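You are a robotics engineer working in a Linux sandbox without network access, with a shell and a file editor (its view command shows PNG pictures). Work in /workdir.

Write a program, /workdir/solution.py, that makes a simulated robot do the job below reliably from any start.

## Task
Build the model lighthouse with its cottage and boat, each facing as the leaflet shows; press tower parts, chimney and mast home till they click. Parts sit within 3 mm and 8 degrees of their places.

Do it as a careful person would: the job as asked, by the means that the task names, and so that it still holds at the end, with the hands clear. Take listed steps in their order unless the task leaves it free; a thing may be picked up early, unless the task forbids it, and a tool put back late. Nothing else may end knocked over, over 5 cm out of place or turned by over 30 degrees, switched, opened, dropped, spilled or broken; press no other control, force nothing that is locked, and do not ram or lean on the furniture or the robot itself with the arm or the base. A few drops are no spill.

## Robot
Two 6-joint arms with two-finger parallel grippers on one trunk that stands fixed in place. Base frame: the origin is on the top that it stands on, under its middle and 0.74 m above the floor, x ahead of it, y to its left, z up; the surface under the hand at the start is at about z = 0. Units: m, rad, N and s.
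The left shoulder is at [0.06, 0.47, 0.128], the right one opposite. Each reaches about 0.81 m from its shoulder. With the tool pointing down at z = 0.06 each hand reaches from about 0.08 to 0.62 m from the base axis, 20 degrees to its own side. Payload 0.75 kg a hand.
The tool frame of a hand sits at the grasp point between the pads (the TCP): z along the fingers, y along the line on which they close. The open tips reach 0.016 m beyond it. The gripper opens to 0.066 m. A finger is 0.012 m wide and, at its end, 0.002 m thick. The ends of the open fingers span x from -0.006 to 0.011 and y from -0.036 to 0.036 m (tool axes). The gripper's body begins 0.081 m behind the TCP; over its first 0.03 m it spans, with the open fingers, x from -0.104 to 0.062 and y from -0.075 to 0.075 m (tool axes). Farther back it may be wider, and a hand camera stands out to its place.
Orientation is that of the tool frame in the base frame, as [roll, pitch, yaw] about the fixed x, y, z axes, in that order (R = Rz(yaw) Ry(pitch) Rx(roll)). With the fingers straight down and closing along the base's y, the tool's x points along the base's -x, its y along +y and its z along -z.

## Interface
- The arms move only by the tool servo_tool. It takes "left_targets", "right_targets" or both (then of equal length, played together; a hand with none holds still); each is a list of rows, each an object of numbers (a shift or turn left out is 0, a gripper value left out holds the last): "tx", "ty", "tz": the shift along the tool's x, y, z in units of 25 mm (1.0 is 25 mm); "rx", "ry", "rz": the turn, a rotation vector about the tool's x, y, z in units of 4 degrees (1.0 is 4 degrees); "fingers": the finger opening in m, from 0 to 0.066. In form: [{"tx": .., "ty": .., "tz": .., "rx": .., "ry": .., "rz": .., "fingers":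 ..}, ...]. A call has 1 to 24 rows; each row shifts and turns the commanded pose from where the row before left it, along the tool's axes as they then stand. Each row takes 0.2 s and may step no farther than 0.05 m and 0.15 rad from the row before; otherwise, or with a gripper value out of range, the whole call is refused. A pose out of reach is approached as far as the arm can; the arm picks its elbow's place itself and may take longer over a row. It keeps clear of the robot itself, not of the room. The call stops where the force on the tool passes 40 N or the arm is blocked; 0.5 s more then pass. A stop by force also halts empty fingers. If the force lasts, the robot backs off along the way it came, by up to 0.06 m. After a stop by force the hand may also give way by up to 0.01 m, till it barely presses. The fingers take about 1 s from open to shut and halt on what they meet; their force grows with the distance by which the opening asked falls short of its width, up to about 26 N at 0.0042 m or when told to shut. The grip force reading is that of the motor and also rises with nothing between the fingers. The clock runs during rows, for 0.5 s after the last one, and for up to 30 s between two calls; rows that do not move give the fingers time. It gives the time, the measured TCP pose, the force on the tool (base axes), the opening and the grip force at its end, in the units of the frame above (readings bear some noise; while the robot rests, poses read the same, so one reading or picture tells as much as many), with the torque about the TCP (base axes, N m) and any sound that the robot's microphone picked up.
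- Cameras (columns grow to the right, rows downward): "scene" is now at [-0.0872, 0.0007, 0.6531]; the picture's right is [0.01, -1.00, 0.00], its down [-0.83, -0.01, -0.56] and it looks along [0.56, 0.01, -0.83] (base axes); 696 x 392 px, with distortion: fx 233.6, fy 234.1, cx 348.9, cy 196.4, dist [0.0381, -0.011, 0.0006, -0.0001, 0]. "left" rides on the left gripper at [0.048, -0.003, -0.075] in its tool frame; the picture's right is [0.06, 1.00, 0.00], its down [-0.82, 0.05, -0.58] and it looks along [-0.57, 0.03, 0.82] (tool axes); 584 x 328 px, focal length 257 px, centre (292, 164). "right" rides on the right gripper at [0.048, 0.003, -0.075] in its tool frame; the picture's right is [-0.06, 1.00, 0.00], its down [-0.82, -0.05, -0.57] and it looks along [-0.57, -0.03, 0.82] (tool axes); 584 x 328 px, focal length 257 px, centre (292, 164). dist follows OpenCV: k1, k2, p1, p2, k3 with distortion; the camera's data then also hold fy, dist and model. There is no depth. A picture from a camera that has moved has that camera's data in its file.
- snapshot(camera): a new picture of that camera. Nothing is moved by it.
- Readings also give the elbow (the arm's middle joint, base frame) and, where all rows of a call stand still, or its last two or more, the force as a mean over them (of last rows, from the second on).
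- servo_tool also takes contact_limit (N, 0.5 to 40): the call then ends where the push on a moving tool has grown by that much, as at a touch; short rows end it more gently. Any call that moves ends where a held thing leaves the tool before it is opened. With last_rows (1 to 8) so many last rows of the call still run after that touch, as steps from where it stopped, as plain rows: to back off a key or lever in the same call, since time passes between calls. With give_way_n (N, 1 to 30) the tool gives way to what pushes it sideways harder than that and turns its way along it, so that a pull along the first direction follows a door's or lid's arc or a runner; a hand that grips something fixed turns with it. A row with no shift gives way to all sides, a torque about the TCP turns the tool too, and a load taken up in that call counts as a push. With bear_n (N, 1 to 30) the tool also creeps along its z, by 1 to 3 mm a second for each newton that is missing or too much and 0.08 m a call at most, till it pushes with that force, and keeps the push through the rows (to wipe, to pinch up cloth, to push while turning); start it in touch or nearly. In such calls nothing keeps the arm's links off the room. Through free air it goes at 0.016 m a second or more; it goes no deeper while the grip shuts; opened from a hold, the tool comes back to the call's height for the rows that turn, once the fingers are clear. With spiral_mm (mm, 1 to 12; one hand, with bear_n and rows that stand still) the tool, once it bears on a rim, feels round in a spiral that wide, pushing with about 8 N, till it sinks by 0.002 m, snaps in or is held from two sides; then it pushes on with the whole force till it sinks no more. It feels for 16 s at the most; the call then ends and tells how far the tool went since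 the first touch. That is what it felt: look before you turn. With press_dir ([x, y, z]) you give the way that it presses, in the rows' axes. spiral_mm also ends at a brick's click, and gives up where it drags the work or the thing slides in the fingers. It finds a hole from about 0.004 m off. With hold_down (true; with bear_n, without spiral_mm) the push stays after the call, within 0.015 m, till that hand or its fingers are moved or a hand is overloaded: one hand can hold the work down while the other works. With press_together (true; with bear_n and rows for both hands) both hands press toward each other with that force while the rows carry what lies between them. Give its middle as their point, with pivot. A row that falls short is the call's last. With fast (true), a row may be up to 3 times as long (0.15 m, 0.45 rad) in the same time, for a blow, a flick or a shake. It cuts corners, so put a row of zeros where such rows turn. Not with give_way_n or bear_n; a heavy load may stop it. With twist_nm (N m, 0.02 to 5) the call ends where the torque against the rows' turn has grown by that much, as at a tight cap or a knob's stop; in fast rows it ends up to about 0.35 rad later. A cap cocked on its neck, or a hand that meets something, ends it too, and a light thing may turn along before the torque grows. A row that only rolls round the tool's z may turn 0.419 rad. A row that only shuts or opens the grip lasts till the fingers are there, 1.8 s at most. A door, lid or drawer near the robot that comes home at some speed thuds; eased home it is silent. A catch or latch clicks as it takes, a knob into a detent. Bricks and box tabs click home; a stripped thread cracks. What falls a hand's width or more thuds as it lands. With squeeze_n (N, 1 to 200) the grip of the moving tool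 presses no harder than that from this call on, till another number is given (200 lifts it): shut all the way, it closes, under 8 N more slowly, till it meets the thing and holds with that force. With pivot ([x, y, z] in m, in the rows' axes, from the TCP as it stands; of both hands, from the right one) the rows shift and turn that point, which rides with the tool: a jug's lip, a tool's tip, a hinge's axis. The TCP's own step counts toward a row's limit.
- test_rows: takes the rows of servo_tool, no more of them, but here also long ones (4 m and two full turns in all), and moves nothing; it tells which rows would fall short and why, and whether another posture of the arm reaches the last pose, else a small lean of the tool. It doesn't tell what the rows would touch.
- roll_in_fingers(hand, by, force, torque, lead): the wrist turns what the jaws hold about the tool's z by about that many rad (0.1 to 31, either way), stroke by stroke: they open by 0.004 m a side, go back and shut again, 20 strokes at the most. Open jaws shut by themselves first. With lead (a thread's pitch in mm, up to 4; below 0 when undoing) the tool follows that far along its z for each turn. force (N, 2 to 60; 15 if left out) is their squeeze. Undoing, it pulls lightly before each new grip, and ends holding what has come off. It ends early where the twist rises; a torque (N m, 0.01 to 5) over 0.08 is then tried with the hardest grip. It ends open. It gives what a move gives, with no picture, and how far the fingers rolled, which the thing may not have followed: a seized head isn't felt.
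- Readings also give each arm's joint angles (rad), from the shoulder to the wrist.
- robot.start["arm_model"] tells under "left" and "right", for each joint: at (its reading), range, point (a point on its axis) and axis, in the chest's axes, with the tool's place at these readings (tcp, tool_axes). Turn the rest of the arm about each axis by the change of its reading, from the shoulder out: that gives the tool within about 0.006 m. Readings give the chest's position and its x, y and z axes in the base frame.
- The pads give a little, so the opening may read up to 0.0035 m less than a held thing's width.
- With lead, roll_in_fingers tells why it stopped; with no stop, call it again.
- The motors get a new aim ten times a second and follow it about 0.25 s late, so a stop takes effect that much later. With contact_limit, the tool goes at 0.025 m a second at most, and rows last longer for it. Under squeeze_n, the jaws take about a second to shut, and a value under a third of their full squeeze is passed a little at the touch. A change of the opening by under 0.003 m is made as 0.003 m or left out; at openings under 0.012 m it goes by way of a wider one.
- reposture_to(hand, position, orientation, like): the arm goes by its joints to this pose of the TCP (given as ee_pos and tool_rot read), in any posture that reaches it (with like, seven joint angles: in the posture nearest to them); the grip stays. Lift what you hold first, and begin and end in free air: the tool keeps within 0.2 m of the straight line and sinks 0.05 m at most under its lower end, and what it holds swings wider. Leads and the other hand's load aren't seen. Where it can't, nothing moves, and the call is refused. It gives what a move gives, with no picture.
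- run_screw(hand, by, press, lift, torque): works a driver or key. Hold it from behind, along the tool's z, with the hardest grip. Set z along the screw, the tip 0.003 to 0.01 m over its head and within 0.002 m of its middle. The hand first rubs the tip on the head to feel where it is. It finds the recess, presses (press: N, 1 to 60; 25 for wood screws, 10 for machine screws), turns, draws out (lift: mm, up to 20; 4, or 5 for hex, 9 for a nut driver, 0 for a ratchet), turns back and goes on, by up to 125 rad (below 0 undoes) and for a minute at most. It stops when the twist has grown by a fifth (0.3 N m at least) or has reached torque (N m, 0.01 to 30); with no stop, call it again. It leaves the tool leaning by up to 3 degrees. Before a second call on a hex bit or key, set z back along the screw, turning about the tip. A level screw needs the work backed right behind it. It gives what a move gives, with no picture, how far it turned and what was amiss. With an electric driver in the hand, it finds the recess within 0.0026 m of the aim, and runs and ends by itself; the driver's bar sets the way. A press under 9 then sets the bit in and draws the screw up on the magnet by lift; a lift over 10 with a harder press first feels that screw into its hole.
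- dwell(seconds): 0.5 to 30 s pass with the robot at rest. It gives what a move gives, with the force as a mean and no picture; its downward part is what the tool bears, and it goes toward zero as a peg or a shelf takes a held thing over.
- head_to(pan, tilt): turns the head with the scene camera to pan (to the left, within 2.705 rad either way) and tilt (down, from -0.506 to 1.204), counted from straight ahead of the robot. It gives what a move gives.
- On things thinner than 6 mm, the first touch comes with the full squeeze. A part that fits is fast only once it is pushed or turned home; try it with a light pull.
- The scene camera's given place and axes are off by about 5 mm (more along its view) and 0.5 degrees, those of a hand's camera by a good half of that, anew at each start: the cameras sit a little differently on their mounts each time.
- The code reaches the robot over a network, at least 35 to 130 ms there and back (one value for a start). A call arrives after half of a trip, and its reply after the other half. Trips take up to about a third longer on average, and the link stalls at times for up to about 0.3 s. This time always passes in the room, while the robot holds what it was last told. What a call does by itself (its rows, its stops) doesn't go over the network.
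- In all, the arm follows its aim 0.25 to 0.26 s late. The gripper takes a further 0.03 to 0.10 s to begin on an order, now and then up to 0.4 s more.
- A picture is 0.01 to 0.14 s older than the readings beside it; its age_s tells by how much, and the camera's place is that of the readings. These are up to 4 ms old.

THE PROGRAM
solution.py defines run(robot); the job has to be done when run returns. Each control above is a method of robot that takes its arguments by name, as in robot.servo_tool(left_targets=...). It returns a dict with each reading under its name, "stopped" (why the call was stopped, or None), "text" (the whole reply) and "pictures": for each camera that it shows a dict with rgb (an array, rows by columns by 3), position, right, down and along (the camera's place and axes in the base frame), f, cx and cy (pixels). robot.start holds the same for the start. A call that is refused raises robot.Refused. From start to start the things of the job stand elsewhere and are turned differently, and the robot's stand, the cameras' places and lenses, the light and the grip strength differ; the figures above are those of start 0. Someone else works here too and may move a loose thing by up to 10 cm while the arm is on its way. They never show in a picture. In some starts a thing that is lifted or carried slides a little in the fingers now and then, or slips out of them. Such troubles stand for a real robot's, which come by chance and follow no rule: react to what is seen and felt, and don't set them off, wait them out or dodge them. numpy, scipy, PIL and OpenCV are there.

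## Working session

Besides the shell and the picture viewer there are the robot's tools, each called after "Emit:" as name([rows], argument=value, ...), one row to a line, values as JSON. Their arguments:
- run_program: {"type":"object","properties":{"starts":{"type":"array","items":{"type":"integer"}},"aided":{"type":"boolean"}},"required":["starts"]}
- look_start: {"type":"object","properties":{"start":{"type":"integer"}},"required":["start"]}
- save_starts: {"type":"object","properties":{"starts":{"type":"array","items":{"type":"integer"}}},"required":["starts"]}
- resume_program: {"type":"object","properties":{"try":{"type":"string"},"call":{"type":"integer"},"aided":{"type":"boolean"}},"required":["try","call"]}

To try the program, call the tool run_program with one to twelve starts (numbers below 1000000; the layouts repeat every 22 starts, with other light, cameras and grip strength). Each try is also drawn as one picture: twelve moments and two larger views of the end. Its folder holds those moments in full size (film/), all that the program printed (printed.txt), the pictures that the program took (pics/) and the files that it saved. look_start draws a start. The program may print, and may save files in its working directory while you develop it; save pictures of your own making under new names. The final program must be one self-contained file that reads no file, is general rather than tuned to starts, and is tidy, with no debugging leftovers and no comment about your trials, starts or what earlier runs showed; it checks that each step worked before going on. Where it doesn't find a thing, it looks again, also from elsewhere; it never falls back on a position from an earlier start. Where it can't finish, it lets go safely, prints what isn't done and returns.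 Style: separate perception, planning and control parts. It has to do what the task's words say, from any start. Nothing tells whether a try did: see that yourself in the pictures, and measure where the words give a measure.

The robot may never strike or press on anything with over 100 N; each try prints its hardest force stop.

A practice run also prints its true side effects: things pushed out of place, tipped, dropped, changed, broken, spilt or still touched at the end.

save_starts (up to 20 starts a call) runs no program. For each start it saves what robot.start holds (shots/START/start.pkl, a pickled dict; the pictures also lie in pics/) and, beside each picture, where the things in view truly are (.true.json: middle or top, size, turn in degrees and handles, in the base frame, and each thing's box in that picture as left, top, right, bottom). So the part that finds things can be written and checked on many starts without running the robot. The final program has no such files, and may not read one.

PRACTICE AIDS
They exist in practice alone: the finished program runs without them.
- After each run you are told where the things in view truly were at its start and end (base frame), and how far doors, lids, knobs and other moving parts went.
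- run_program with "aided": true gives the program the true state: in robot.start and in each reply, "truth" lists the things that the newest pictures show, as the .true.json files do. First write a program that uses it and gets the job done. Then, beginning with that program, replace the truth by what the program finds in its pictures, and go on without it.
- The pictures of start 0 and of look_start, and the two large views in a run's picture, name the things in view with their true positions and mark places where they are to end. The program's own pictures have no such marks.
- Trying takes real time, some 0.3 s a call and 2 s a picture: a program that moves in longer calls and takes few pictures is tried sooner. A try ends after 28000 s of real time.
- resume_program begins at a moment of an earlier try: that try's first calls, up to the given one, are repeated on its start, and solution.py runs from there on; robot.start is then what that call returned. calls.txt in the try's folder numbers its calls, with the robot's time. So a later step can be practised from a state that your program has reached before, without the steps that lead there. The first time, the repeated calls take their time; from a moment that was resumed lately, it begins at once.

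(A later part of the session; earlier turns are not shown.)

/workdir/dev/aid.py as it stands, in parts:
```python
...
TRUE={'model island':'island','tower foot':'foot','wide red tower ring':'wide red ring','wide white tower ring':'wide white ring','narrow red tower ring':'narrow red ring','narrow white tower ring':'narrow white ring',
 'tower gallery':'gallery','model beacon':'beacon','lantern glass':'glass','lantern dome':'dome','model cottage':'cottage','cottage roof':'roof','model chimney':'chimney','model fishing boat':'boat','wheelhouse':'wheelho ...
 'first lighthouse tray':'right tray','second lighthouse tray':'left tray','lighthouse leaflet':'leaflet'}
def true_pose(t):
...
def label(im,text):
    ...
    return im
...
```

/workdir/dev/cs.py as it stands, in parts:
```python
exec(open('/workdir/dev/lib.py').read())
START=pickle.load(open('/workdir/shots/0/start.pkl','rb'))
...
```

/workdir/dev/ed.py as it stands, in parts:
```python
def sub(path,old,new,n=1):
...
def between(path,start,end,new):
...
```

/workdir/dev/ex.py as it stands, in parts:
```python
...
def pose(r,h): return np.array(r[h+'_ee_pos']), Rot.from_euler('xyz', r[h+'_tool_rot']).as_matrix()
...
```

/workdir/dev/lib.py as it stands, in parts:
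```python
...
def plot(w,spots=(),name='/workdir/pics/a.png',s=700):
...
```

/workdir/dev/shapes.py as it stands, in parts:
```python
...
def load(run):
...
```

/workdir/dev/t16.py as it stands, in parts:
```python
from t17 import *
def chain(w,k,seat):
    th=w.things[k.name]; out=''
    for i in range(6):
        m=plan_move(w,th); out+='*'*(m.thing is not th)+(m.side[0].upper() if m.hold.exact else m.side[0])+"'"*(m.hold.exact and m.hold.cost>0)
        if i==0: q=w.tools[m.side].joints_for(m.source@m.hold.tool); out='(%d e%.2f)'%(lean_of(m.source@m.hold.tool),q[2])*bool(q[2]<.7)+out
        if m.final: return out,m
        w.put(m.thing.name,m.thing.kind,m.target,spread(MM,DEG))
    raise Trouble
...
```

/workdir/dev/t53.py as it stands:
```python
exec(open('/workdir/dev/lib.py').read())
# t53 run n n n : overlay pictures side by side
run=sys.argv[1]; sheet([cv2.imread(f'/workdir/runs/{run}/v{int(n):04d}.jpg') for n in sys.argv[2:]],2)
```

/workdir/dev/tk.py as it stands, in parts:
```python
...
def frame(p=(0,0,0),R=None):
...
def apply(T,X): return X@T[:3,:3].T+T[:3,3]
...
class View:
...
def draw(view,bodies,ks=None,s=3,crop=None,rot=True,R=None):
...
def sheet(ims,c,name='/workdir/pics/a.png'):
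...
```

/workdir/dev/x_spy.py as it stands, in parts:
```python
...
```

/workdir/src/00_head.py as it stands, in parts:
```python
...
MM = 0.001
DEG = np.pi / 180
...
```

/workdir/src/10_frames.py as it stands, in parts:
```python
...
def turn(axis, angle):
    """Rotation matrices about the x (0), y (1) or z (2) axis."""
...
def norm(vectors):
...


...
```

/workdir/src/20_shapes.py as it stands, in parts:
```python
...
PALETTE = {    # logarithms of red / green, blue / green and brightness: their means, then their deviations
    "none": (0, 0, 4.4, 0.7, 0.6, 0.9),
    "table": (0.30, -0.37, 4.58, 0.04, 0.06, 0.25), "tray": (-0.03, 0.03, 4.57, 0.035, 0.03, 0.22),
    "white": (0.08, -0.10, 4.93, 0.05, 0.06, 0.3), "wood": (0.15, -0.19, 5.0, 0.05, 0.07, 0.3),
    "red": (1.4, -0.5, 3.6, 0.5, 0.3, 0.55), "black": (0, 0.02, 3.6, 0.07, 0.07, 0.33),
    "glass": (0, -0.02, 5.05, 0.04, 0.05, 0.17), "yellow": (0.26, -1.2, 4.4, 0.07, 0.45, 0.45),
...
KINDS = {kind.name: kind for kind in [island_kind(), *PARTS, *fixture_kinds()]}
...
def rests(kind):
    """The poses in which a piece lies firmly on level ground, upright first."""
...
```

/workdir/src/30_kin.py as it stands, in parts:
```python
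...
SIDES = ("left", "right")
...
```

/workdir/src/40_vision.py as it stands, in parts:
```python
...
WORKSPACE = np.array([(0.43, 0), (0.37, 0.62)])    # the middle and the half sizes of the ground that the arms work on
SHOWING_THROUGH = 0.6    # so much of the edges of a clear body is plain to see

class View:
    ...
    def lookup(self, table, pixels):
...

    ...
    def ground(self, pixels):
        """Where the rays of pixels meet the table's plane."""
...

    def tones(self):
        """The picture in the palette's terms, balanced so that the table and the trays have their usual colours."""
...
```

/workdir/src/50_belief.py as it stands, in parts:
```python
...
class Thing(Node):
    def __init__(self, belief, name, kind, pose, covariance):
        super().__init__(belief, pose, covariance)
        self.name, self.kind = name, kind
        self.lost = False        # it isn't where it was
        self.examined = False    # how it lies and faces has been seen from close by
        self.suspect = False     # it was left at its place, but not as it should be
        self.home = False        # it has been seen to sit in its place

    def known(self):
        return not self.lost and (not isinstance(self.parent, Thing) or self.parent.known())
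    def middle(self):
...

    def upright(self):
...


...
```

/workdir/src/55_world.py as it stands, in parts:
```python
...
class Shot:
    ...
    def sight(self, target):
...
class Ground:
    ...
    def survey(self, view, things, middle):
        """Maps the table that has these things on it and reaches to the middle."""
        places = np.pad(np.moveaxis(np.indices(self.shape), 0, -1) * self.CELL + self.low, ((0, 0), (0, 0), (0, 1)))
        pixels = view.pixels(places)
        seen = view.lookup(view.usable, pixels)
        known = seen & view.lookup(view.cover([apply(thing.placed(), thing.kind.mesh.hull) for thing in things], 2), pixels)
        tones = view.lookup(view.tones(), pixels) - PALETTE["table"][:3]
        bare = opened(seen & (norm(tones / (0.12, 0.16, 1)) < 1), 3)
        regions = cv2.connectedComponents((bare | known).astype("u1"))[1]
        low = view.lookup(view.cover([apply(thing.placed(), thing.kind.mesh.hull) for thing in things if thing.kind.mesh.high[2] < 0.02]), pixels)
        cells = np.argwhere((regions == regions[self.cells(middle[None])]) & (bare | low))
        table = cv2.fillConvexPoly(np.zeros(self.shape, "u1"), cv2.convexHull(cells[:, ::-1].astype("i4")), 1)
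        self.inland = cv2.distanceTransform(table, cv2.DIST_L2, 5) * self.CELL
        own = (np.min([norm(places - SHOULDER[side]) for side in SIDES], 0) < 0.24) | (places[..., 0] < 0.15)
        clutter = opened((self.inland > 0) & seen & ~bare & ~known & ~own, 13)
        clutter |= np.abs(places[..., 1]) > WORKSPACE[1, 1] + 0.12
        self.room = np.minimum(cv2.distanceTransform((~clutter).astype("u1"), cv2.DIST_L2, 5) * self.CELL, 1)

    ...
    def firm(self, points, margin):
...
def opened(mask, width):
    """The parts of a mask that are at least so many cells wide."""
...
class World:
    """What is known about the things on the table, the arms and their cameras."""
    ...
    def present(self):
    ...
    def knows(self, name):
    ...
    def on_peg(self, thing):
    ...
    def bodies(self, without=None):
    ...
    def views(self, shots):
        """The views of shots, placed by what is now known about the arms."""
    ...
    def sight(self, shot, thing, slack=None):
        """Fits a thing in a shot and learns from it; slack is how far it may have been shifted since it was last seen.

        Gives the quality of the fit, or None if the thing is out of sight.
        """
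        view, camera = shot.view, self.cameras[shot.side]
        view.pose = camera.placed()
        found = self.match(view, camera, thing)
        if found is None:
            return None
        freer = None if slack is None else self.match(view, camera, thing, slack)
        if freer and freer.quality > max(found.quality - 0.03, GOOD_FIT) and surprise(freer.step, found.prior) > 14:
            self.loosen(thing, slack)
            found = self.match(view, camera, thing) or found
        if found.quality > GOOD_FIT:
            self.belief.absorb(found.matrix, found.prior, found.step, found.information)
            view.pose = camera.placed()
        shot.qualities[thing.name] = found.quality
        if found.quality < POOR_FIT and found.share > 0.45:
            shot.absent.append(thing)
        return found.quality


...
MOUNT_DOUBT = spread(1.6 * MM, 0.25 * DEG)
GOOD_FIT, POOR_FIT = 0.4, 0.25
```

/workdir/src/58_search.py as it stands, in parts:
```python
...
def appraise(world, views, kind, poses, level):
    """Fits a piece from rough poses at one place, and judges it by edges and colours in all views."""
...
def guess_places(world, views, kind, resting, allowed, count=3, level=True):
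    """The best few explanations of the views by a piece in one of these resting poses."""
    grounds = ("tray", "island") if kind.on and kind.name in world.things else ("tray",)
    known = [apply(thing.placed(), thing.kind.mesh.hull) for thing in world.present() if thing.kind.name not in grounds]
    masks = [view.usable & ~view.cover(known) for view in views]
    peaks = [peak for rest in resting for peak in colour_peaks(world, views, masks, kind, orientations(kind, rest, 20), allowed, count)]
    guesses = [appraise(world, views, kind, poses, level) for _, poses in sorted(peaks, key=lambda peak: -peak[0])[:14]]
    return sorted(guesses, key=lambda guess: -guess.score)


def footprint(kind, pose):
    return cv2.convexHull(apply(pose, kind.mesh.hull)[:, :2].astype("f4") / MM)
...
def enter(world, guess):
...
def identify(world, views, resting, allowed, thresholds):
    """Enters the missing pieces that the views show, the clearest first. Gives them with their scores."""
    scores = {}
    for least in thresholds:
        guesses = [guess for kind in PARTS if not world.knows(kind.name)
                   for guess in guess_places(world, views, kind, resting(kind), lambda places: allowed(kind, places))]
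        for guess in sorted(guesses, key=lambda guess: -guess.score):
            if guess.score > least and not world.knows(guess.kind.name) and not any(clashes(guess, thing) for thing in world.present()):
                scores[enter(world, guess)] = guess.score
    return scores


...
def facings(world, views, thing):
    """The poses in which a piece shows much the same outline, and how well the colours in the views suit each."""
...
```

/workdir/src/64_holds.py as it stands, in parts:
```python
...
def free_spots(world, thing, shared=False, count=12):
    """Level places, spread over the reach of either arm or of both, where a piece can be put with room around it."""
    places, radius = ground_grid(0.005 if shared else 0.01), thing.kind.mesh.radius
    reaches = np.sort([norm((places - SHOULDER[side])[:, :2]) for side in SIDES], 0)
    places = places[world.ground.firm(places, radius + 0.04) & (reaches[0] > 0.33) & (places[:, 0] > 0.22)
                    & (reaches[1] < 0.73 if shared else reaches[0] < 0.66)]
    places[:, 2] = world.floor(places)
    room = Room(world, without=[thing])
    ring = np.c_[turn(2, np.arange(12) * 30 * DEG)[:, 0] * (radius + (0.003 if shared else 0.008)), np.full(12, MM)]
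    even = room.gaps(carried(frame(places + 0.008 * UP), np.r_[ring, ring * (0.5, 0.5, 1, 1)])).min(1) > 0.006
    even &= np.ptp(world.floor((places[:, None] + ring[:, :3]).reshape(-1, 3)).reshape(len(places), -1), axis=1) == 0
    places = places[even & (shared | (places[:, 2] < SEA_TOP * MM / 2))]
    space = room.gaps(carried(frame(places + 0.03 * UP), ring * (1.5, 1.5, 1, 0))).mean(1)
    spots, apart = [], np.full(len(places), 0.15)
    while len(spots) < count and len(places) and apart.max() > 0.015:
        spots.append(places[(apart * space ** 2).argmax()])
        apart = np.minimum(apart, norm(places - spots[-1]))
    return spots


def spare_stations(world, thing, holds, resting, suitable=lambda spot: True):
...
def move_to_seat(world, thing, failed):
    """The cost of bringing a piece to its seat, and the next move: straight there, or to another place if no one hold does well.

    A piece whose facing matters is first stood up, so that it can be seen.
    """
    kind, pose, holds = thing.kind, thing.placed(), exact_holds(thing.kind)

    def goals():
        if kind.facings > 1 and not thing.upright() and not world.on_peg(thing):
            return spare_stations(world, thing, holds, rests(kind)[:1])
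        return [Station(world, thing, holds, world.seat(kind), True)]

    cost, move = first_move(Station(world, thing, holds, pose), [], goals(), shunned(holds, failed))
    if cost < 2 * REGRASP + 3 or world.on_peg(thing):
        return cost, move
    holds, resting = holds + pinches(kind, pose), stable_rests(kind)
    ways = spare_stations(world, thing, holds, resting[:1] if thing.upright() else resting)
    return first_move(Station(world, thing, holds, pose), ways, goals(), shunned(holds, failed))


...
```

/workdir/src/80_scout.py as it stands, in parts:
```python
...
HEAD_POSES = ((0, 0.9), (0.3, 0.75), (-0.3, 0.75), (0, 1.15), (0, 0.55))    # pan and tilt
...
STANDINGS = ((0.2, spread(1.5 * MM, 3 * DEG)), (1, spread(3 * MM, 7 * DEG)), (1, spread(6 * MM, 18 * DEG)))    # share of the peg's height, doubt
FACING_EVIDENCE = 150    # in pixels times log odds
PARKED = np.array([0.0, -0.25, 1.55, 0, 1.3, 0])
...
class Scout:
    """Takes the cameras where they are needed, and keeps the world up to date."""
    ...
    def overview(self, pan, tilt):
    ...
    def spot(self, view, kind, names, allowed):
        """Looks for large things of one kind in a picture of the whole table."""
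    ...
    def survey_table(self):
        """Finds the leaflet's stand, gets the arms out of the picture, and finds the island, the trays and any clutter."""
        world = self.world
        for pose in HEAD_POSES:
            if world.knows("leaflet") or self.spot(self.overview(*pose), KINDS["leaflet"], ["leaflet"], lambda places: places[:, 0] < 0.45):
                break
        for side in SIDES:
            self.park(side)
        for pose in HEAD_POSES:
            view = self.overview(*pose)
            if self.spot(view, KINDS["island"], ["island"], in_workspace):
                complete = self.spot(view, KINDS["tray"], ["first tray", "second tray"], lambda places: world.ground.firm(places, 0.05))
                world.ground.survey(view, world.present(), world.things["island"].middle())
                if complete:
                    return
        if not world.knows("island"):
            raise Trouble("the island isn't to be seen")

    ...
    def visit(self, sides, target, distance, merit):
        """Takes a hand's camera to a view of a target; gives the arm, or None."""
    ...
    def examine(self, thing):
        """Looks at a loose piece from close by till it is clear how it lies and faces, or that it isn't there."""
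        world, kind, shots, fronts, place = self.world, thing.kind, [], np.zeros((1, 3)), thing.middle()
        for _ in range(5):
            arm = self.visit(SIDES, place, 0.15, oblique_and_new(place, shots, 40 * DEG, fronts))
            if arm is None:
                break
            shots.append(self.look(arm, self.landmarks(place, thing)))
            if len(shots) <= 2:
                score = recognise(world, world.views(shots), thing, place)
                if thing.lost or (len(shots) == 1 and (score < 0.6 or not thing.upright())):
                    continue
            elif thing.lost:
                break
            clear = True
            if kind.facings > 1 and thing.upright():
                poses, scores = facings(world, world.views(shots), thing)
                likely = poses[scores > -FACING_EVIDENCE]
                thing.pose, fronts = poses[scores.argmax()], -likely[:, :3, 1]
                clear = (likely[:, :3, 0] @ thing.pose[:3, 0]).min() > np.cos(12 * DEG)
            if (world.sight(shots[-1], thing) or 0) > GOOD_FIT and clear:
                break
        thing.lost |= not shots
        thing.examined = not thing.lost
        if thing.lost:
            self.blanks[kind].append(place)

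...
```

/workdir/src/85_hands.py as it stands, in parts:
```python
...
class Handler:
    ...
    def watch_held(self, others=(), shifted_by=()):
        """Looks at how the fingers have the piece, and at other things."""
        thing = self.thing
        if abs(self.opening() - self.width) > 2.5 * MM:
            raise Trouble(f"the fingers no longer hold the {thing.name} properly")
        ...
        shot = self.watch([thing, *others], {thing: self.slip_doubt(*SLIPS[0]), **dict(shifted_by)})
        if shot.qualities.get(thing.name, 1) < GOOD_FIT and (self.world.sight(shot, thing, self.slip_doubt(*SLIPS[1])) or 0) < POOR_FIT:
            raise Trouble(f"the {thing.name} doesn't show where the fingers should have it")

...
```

```bash
cd /workdir && python3 dev/t53.py 032_start8 413 436 788 835
```

```text
(no output)
```

View /workdir/pics/a.png

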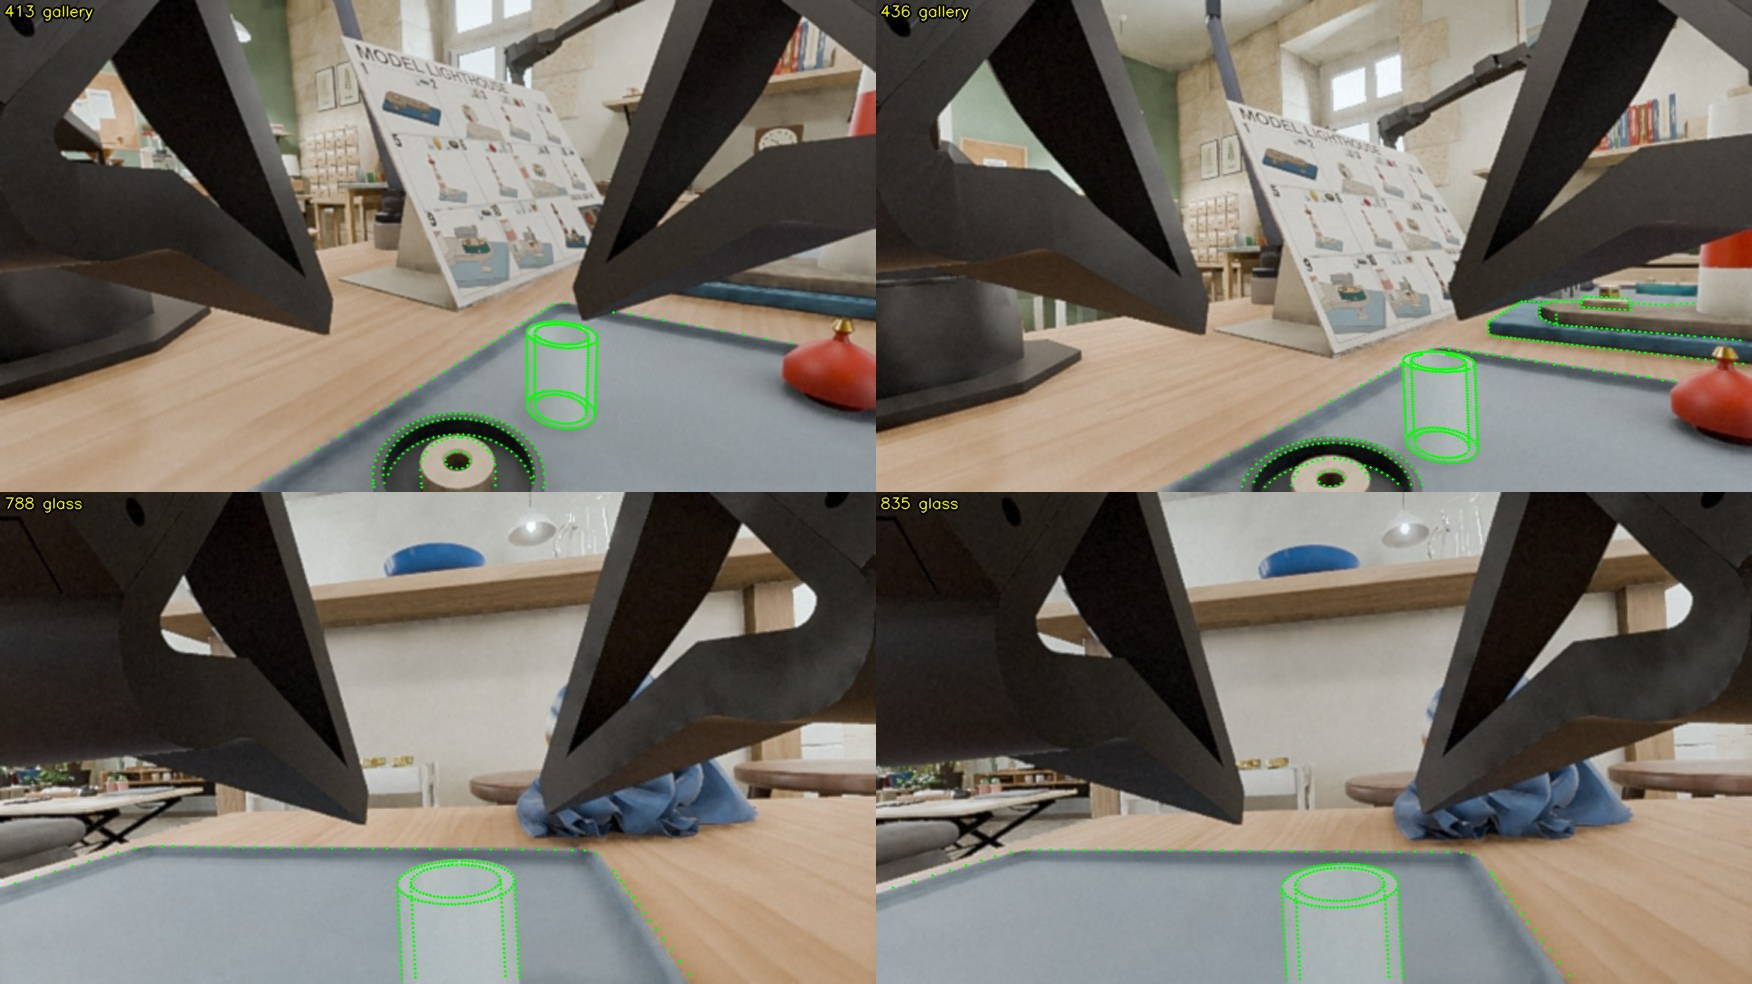

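```bash
cd /workdir && PYTHONPATH=dev python3 - <<'E'
from ed import *
sub('50','''        self.examined = False    # how it lies and faces has been seen from close by
''','''        self.examined = False    # how it lies has been seen from close by
        self.faced = False       # it stood upright then, and it was clear which way it faces
''')
sub('50','''        self.home = False        # it has been seen to sit in its place
''','''        self.home = False        # it has been seen to sit in its place
        self.faintest = POOR_FIT / (1 + kind.mesh.clear)    # a fit that is worse than this means that it isn't there
''')
sub('55','found.quality < POOR_FIT and','found.quality < thing.faintest and')
sub('55','''
GOOD_FIT, POOR_FIT = 0.4, 0.25''','')
sub('40','''SHOWING_THROUGH = 0.6 ''','''GOOD_FIT, POOR_FIT = 0.4, 0.25    # so much of a body's edges is found where it should be
SHOWING_THROUGH = 0.6 ''')
sub('85','or 0) < POOR_FIT:','or 0) < thing.faintest:')
sub('58','''                scores[enter(world, guess)] = guess.score
''','''                thing = world.things.get(guess.kind.name)
                if thing is not None and norm(thing.middle() - apply(guess.pose, guess.kind.mesh.middle)) < 0.01:
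                    thing.faintest *= 0.6    # it had only been overlooked
                scores[enter(world, guess)] = guess.score
''')
sub('80','FACING_EVIDENCE = 150','FACING_EVIDENCE = 800')
between('80','        for pose in HEAD_POSES:\n            view =','        if not world.knows("island")','''        for pose in HEAD_POSES:
            view = self.overview(*pose)
            if self.spot(view, KINDS["island"], ["island"], in_workspace):
                world.ground.survey(view, world.present(), world.things["island"].middle())
                complete = self.spot(view, KINDS["tray"], ["first tray", "second tray"], lambda places: world.ground.firm(places, 0.06))
                world.ground.survey(view, world.present(), world.things["island"].middle())
                if complete:
                    return
''')
sub('80','''        for _ in range(5):
            arm = self.visit(SIDES, place, 0.15''','''        for _ in range(6):
            arm = self.visit(SIDES, place, 0.15''')
between('80','            clear = True\n','        thing.lost |= not shots','''            if kind.facings > 1 and thing.upright():
                poses, scores = facings(world, world.views(shots), thing)
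                likely = poses[scores > -FACING_EVIDENCE]
                thing.pose, fronts = poses[scores.argmax()], -likely[:, :3, 1]
                thing.faced = (likely[:, :3, 0] @ thing.pose[:3, 0]).min() > np.cos(12 * DEG)
            if (world.sight(shots[-1], thing) or 0) > GOOD_FIT and (thing.faced or kind.facings == 1 or not thing.upright()):
                break
''')
sub('80','''np.zeros((1, 3)), thing.middle()
''','''np.zeros((1, 3)), thing.middle()
        thing.faced = False
''')
sub('64','''    A piece whose facing matters is first stood up, so that it can be seen.''','''    A piece whose facing matters but isn't clear is first stood up in the open, so that it can be seen.''')
sub('64','''        if kind.facings > 1 and not thing.upright() and not world.on_peg(thing):
            return spare_stations(world, thing, holds, rests(kind)[:1])''','''        if kind.facings > 1 and not (thing.faced and thing.upright()) and not world.on_peg(thing):
            return spare_stations(world, thing, holds, rests(kind)[:1], lambda spot: norm(spot - thing.middle()) > 0.06)''')
E
cat dev/replay.py; sed -i 's/def chain(w,k,seat):/def chain(w,k,seat):\n    w.things[k.name].faced=True/' dev/t16.py
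```

```text
from lib import *
exec(open('/workdir/dev/x_spy.py').read())
class Replay:
    """plays a log back to the same code (calls must come in the same order)"""
    class Refused(Exception): pass
    def __init__(s,run):
        s.start,s.log=pickle.load(open(glob.glob(f'/workdir/runs/{run}/log.pkl')[0],'rb')); s.i=0
    def __getattr__(s,name):
        def call(**kw):
            if s.i>=len(s.log): raise EOFError
            n,_,r=s.log[s.i]; assert n==name,(s.i,n,name); s.i+=1
            if r is None: raise s.Refused()
            return r
        return call
def surveyed(run):
    """world and shots after the survey, rebuilt from a log whatever the order of its calls"""
    R=Replay(run); w=World(R.start); scenes=[]; shots=[]; T={TRUE[t['name']]:t for r in [R.start]+[r for _,_,r in R.log if r] for t in r.get('truth') or [] if t['name'] in TRUE}
    S=Scout(None,w,None)
    for n,kw,r in R.log:
        if r is None: continue
        if n!='snapshot':
            for s in SIDES: w.tools[s].note(joints_in(r,s)); w.openings[s]=r[s+'_opening']
        elif kw['camera']=='scene':
            v=View(r['pictures']['scene']); scenes.append(v)
            if not w.knows('leaflet'): S.spot(v,KINDS['leaflet'],['leaflet'],lambda p:p[:,0]<.45); continue
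            if not w.knows('island'): S.spot(v,KINDS['island'],['island'],in_workspace)
            S.spot(v,KINDS['tray'],['first tray','second tray'],lambda p:w.ground.firm(p,.05)); w.ground.survey(v,w.present(),w.things['island'].placed()[:3,3])
        else:
            sh=w.take(r['pictures'][kw['camera']],kw['camera']); shots.append(sh)
            for t in w.present():
                if t.kind.name in('island','tray'): w.sight(sh,t)
    return w,shots,scenes,T
def ground_picture(w,v):
    g=w.ground; P=np.pad(np.moveaxis(np.indices(g.shape),0,-1)*g.CELL+g.low,((0,0),(0,0),(0,1))); im=v.colours(v.pixels(P))[...,::-1].astype('u1').copy()
    im[(g.inland>0)&(g.inland<.008)]=(0,255,0); im[(g.room>0)&(g.room<.008)]=(0,0,255)
    for t in w.present():
        c=cv2.convexHull(np.array(g.cells(apply(t.placed(),t.kind.mesh.hull))).T[:,::-1].astype('i4')); cv2.polylines(im,[c],True,(255,255,0))
    return np.ascontiguousarray(im[::-1,::-1])
if __name__=='__main__':
    w,shots,scenes,T=surveyed(sys.argv[1])
    sheet([draw(s.view,w.bodies(),s=1) for s in shots]+[cv2.resize(ground_picture(w,scenes[-1]),None,fx=1.43,fy=1.43)],3)
def cached(run):
    f=f'/tmp/sv_{run}.pkl'
    if not os.path.exists(f):
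        d=surveyed(run)
        for v in [s.view for s in d[1]]+d[2]: v.maps={}
        pickle.dump(d,open(f,'wb'))
    d=pickle.load(open(f,'rb'))
    for t in d[0].things.values(): t.kind=KINDS[t.kind.name]
    return d
RUNS=[os.path.basename(r) for r in sorted(glob.glob('/workdir/runs/01[678]_*'),key=lambda r:int(r.split('start')[1]))]
```

Emit:
save_starts(starts=[110,111,112,113,114,115,116,117,118,119,120,121,122,123,124,125,126,127,128,129])

```text
shots/110: start.pkl, pics/000_scene.true.json, pics/000_right.true.json, pics/000_left.true.json
shots/111: start.pkl, pics/000_scene.true.json, pics/000_right.true.json, pics/000_left.true.json
shots/112: start.pkl, pics/000_scene.true.json, pics/000_right.true.json, pics/000_left.true.json
shots/113: start.pkl, pics/000_scene.true.json, pics/000_right.true.json, pics/000_left.true.json
shots/114: start.pkl, pics/000_scene.true.json, pics/000_right.true.json, pics/000_left.true.json
shots/115: start.pkl, pics/000_scene.true.json, pics/000_right.true.json, pics/000_left.true.json
shots/116: start.pkl, pics/000_scene.true.json, pics/000_right.true.json, pics/000_left.true.json
shots/117: start.pkl, pics/000_scene.true.json, pics/000_right.true.json, pics/000_left.true.json
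shots/118: start.pkl, pics/000_scene.true.json, pics/000_right.true.json, pics/000_left.true.json
shots/119: start.pkl, pics/000_scene.true.json, pics/000_right.true.json, pics/000_left.true.json
shots/120: start.pkl, pics/000_scene.true.json, pics/000_right.true.json, pics/000_left.true.json
shots/121: start.pkl, pics/000_scene.true.json, pics/000_right.true.json, pics/000_left.true.json
shots/122: start.pkl, pics/000_scene.true.json, pics/000_right.true.json, pics/000_left.true.json
shots/123: start.pkl, pics/000_scene.true.json, pics/000_right.true.json, pics/000_left.true.json
shots/124: start.pkl, pics/000_scene.true.json, pics/000_right.true.json, pics/000_left.true.json
shots/125: start.pkl, pics/000_scene.true.json, pics/000_right.true.json, pics/000_left.true.json
shots/126: start.pkl, pics/000_scene.true.json, pics/000_right.true.json, pics/000_left.true.json
shots/127: start.pkl, pics/000_scene.true.json, pics/000_right.true.json, pics/000_left.true.json
shots/128: start.pkl, pics/000_scene.true.json, pics/000_right.true.json, pics/000_left.true.json
shots/129: start.pkl, pics/000_scene.true.json, pics/000_right.true.json, pics/000_left.true.json
```

```bash
cd /workdir && cat > dev/t61.py <<'E'
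exec(open('/workdir/dev/lib.py').read())
_g=guess_places; LAST=[]
def guess_places(*a,**k): r=_g(*a,**k); LAST[:]=r; return r
ims=[]
for a in sys.argv[2:]:
    if '_' in a:
        st,log=pickle.load(open(f'/workdir/runs/{a}/log.pkl','rb')); R=[r for n,k,r in log if r and n=='snapshot' and k['camera']=='scene']; pic=R[1]['pictures']['scene']; tr=[t for r in [st]+R for t in r.get('truth') or []]
    else:
        st=pickle.load(open(f'/workdir/shots/{a}/start.pkl','rb')); pic=st['pictures']['scene']; tr=json.load(open(glob.glob(f'/workdir/shots/{a}/**/*scene.true.json',recursive=True)[0])); tr=tr if isinstance(tr,list) else tr['things']
    T={TRUE[t['name']]:t for t in tr if t['name'] in TRUE}; w=World(st); S=Scout(None,w,None); v=View(pic); out=a
    def rep(names): return ' '.join('%.2f/%.0f'%(g.score,min([norm((g.pose[:3,3]-T[n]['centre'])[:2])/MM for n in names if n in T]+[999])) for g in LAST)
    S.spot(v,KINDS['leaflet'],['leaflet'],lambda p:p[:,0]<.45); out+=' L '+rep(['leaflet'])
    if S.spot(v,KINDS['island'],['island'],in_workspace):
        out+=' | I '+rep(['island']); w.ground.survey(v,w.present(),w.things['island'].middle())
        S.spot(v,KINDS['tray'],['first tray','second tray'],lambda p:w.ground.firm(p,.06)); out+=' | T '+rep(['left tray','right tray']); w.ground.survey(v,w.present(),w.things['island'].middle())
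    else: out+=' | I '+rep(['island'])
    print(out,flush=True); ims.append(np.hstack([label(draw(v,w.bodies(),s=.6,rot=False),a),plot(w,s=261)[:235]]))
sheet(ims,2,sys.argv[1])
E
export OMP_NUM_THREADS=1 OPENBLAS_NUM_THREADS=1; timeout 560 python3 dev/t61.py pics/a.png $(cd runs; ls -d 01[67]_*) >/tmp/a.txt 2>&1 & timeout 560 python3 dev/t61.py pics/b.png $(seq 110 129) >/tmp/b.txt 2>&1; wait; cat /tmp/a.txt /tmp/b.txt
```

```text
016_start0 L 0.71/999 0.26/999 | I 0.81/17 0.20/629 | T 0.75/999 0.75/999 0.32/999
016_start4 L 0.68/999 0.27/999 | I 0.76/11 0.14/127 | T 0.88/999 0.74/999 0.31/999
017_start1 L 0.75/999 0.75/999 | I 0.66/12 0.24/639 | T 0.63/999 0.58/999 0.57/999
017_start10 L 0.74/999 0.32/999 | I 0.65/11 0.21/586 | T 0.58/999 0.54/999 0.43/999
017_start11 L 0.57/999 0.28/999 | I 0.83/9 0.19/622 | T 0.92/999 0.79/999 0.79/999
017_start2 L 0.77/999 0.22/999 | I 0.81/14 0.16/611 | T 0.92/999 0.92/999 0.78/999
017_start3 L 0.57/999 0.34/999 | I 0.81/8 0.20/626 | T 0.91/999 0.77/999 0.49/999
017_start5 L 0.76/999 0.20/999 | I 0.74/9 0.19/634 | T 0.69/999 0.67/999 0.48/999
017_start6 L 0.75/999 0.00/999 | I 0.66/12 0.22/659 | T 0.59/999 0.57/999 0.45/999
017_start7 L 0.74/999 0.73/999 | I 0.63/9 0.18/192 | T 0.77/999 0.52/999 0.51/999
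017_start8 L 0.76/999 0.18/999 | I 0.70/4 0.17/100 | T 0.63/999 0.56/999 0.39/999
017_start9 L 0.78/999 0.36/999 | I 0.63/10 0.23/605 | T 0.69/999 0.60/999 0.45/999
110 L 0.27/999 0.00/999 | I 0.69/5 0.21/346 | T 0.68/999 0.35/999 0.31/999
111 L 0.81/999 0.27/999 | I 0.73/10 0.21/621 | T 0.66/999 0.66/999 0.64/999
112 L 0.76/999 0.29/999 | I 0.74/15 0.22/179 | T 0.74/999 0.51/999 0.23/999
113 L 0.68/999 0.26/999 | I 0.69/5 0.20/611 | T 0.72/999 0.56/999 0.20/999
114 L 0.78/999 0.18/999 | I 0.66/8 0.21/107 | T 0.60/999 0.58/999 0.33/999
115 L 0.71/999 0.00/999 | I 0.60/17 0.14/148 | T 0.52/999 0.47/999 0.22/999
116 L 0.61/999 0.34/999 | I 0.76/12 0.19/664 | T 0.74/999 0.66/999 0.38/999
117 L 0.00/999 0.00/999 | I 0.67/2 0.26/341 | T 0.60/999 0.47/999 0.33/999
118 L 0.00/999 0.00/999 | I 0.69/8 0.20/325 | T 0.57/999 0.54/999 0.48/999
119 L 0.00/999 0.00/999 | I 0.70/7 0.19/613 | T 0.67/999 0.29/999 0.26/999
120 L 0.70/999 0.00/999 | I 0.75/10 0.21/616 | T 0.60/999 0.58/999 0.19/999
121 L 0.00/999 0.00/999 | I 0.73/3 0.19/620 | T 0.62/999 0.27/999 0.20/999
122 L 0.67/999 0.27/999 | I 0.63/5 0.21/618 | T 0.59/999 0.50/999 0.32/999
123 L 0.71/999 0.35/999 | I 0.73/4 0.32/31 | T 0.71/999 0.61/999 0.19/999
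124 L 0.69/999 0.24/999 | I 0.70/9 0.17/631 | T 0.65/999 0.64/999 0.51/999
125 L 0.74/999 0.38/999 | I 0.67/5 0.20/158 | T 0.52/999 0.51/999 0.30/999
126 L 0.65/999 0.21/999 | I 0.77/11 0.19/130 | T 0.77/999 0.76/999 0.49/999
127 L 0.64/999 0.64/999 | I 0.67/7 0.12/95 | T 0.69/999 0.48/999 0.28/999
128 L 0.00/999 0.00/999 | I 0.80/9 0.21/349 | T 0.62/999 0.29/999 0.24/999
129 L 0.82/999 0.00/999 | I 0.77/6 0.20/611 | T 0.69/999 0.58/999 0.37/999
```

View /workdir/pics/a.png

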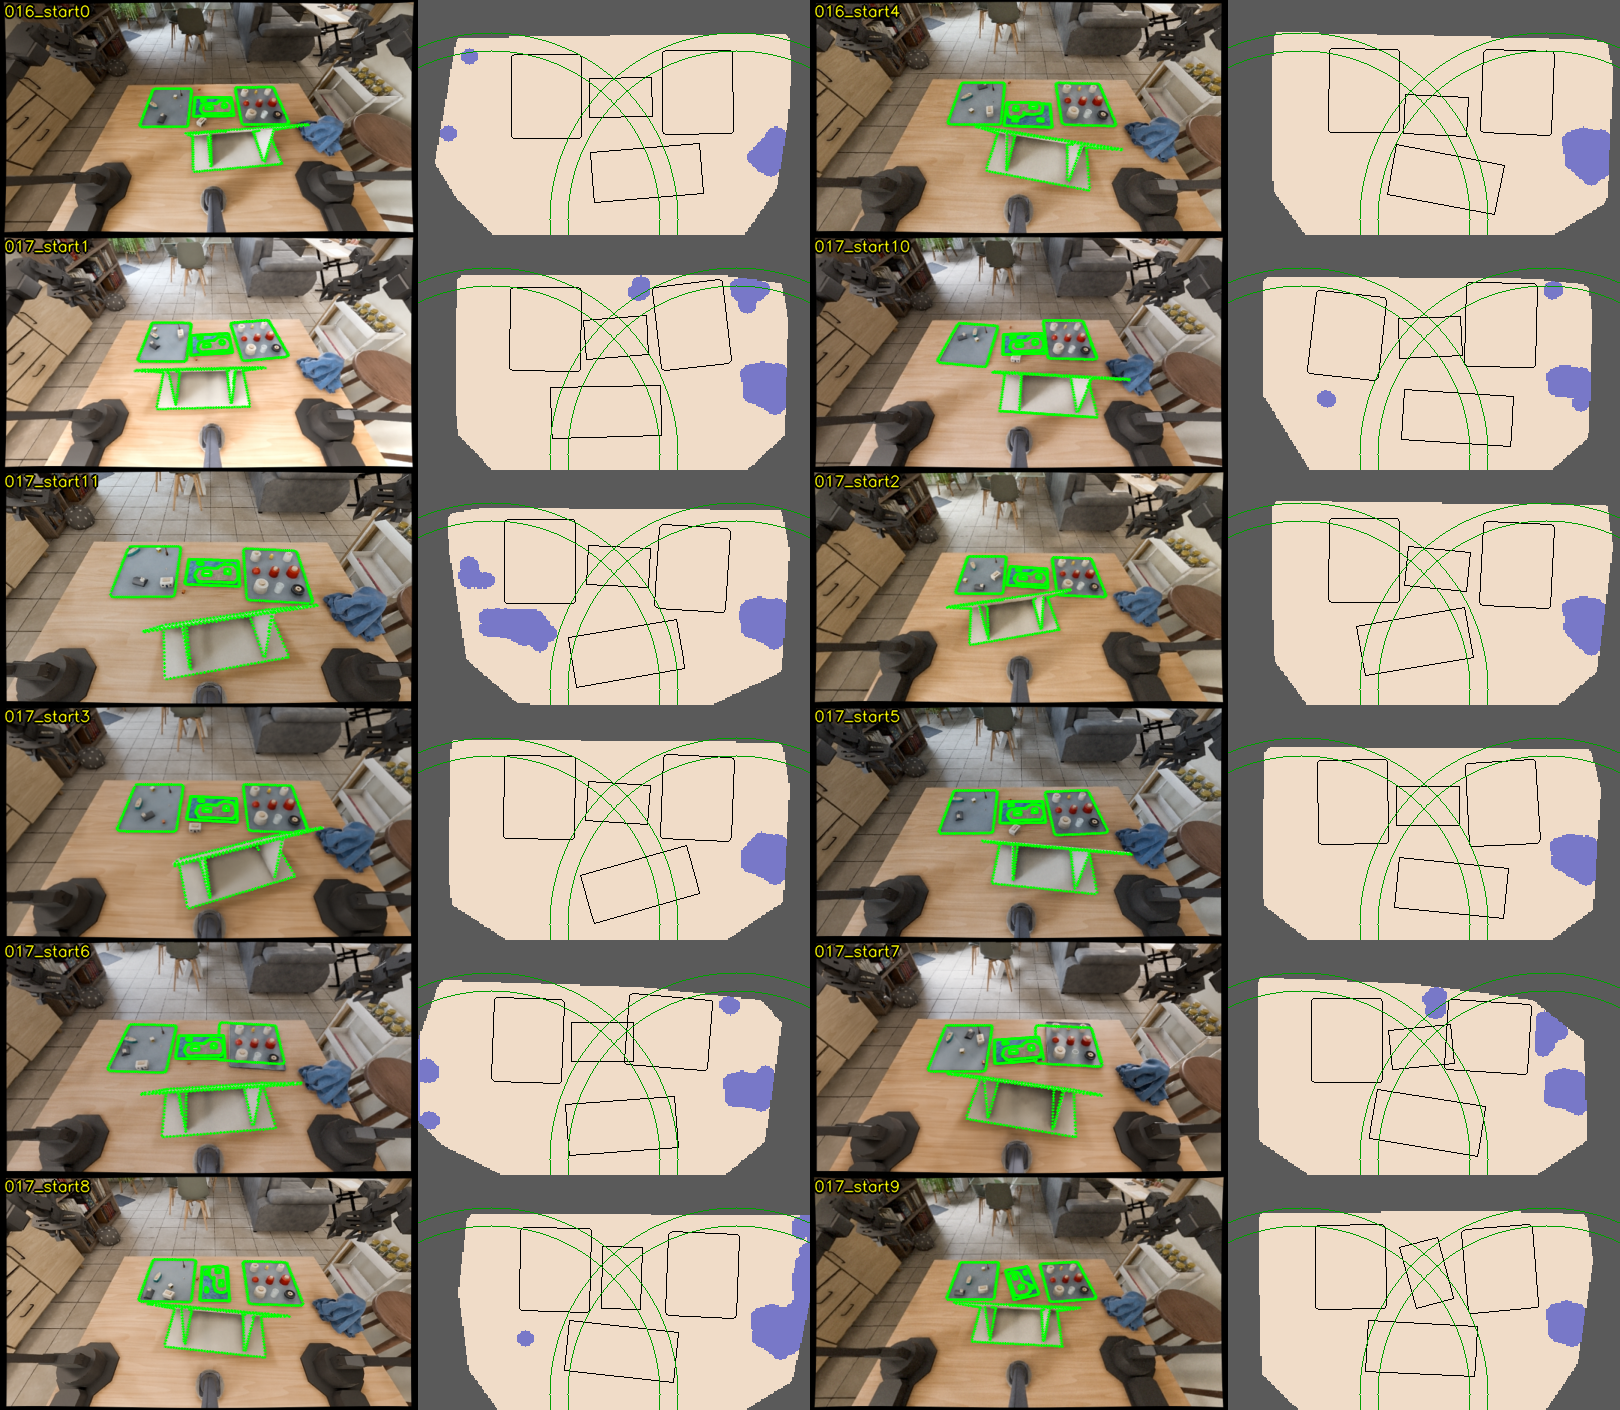

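```bash
cd /workdir && PYTHONPATH=dev python3 - <<'E'
from ed import *
sub('55','''        tones = view.lookup(view.tones(), pixels) - PALETTE["table"][:3]
        bare = opened(seen & (norm(tones / (0.12, 0.16, 1)) < 1), 3)''','''        oddness = norm((view.lookup(view.tones(), pixels) - PALETTE["table"][:3]) / (0.12, 0.16, 1))
        bare = opened(seen & (oddness < 1.15), 3)''')
sub('55','seen & ~bare & ~known & ~own, 13)','seen & (oddness > 2.5) & ~known & ~own, 13)')
sub('64','''& (reaches[0] > 0.33) & (places[:, 0] > 0.22)
                    & (reaches''','''& (reaches[0] > 0.33) & (places[:, 0] > 0.22)
                    & (np.abs(places[:, 1]) < 0.5) & (reaches''')
sub('58','''    guesses = [appraise(world, views, kind, poses, level) for _, poses in sorted(peaks, key=lambda peak: -peak[0])[:14]]
''','''    guesses = [appraise(world, views, kind, poses, level) for _, poses in sorted(peaks, key=lambda peak: -peak[0])[:14]]
    if kind.large:    # a fit across a large thing can agree with two or three of its sides
        variants = [frame((x, y, 0), turn(2, angle)) for x in (0, -0.025, 0.025) for y in (0, -0.025, 0.025) for angle in (0, np.pi / 2)]
        guesses = [appraise(world, views, kind, guess.pose @ variants, level) for guess in guesses]
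''')
E
export OMP_NUM_THREADS=1 OPENBLAS_NUM_THREADS=1; timeout 560 python3 dev/t61.py pics/a.png $(cd runs; ls -d 01[67]_*) >/tmp/a.txt 2>&1 & timeout 560 python3 dev/t61.py pics/b.png 110 117 118 119 121 122 123 124 125 126 127 128 >/tmp/b.txt 2>&1; wait; cat /tmp/a.txt /tmp/b.txt | sed 's#/999##g'
```

```text
016_start0 L 0.75 0.42 | I 0.81/17 0.20/630 | T 0.76 0.75 0.29
016_start4 L 0.71 0.28 | I 0.76/11 0.22/84 | T 0.89 0.86 0.75
017_start1 L 0.76 0.76 | I 0.67/12 0.25/669 | T 0.65 0.60 0.60
017_start10 L 0.77 0.32 | I 0.65/10 0.22/587 | T 0.58 0.55 0.54
017_start11 L 0.61 0.31 | I 0.83/9 0.20/604 | T 0.91 0.80 0.80
017_start2 L 0.77 0.77 | I 0.82/14 0.19/629 | T 0.92 0.92 0.78
017_start3 L 0.58 0.57 | I 0.79/8 0.21/627 | T 0.92 0.92 0.79
017_start5 L 0.78 0.25 | I 0.74/9 0.20/662 | T 0.71 0.70 0.67
017_start6 L 0.76 0.00 | I 0.67/12 0.23/653 | T 0.64 0.60 0.45
017_start7 L 0.74 0.74 | I 0.64/9 0.20/191 | T 0.78 0.77 0.50
017_start8 L 0.80 0.21 | I 0.70/4 0.69/4 | T 0.66 0.61 0.57
017_start9 L 0.79 0.00 | I 0.64/10 0.23/631 | T 0.71 0.70 0.62
110 L 0.33 0.00 | I 0.69/5 0.21/346 | T 0.68 0.68 0.66
117 L 0.00 0.00 | I 0.68/2 0.26/341 | T 0.63 0.60 0.47
118 L 0.00 0.00 | I 0.69/8 0.21/325 | T 0.57 0.56 0.56
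119 L 0.00 0.00 | I 0.70/7 0.19/614 | T 0.68 0.56 0.29
121 L 0.00 0.00 | I 0.73/3 0.20/649 | T 0.64 0.37 0.27
122 L 0.68 0.27 | I 0.63/5 0.24/647 | T 0.60 0.58 0.50
123 L 0.71 0.71 | I 0.74/4 0.73/3 | T 0.73 0.61 0.20
124 L 0.70 0.26 | I 0.72/9 0.22/669 | T 0.66 0.64 0.62
125 L 0.75 0.38 | I 0.67/6 0.23/154 | T 0.52 0.51 0.51
126 L 0.70 0.00 | I 0.77/11 0.40/37 | T 0.77 0.77 0.76
127 L 0.66 0.66 | I 0.67/7 0.26/8 | T 0.70 0.69 0.54
128 L 0.00 0.00 | I 0.81/9 0.23/333 | T 0.64 0.62 0.25
```

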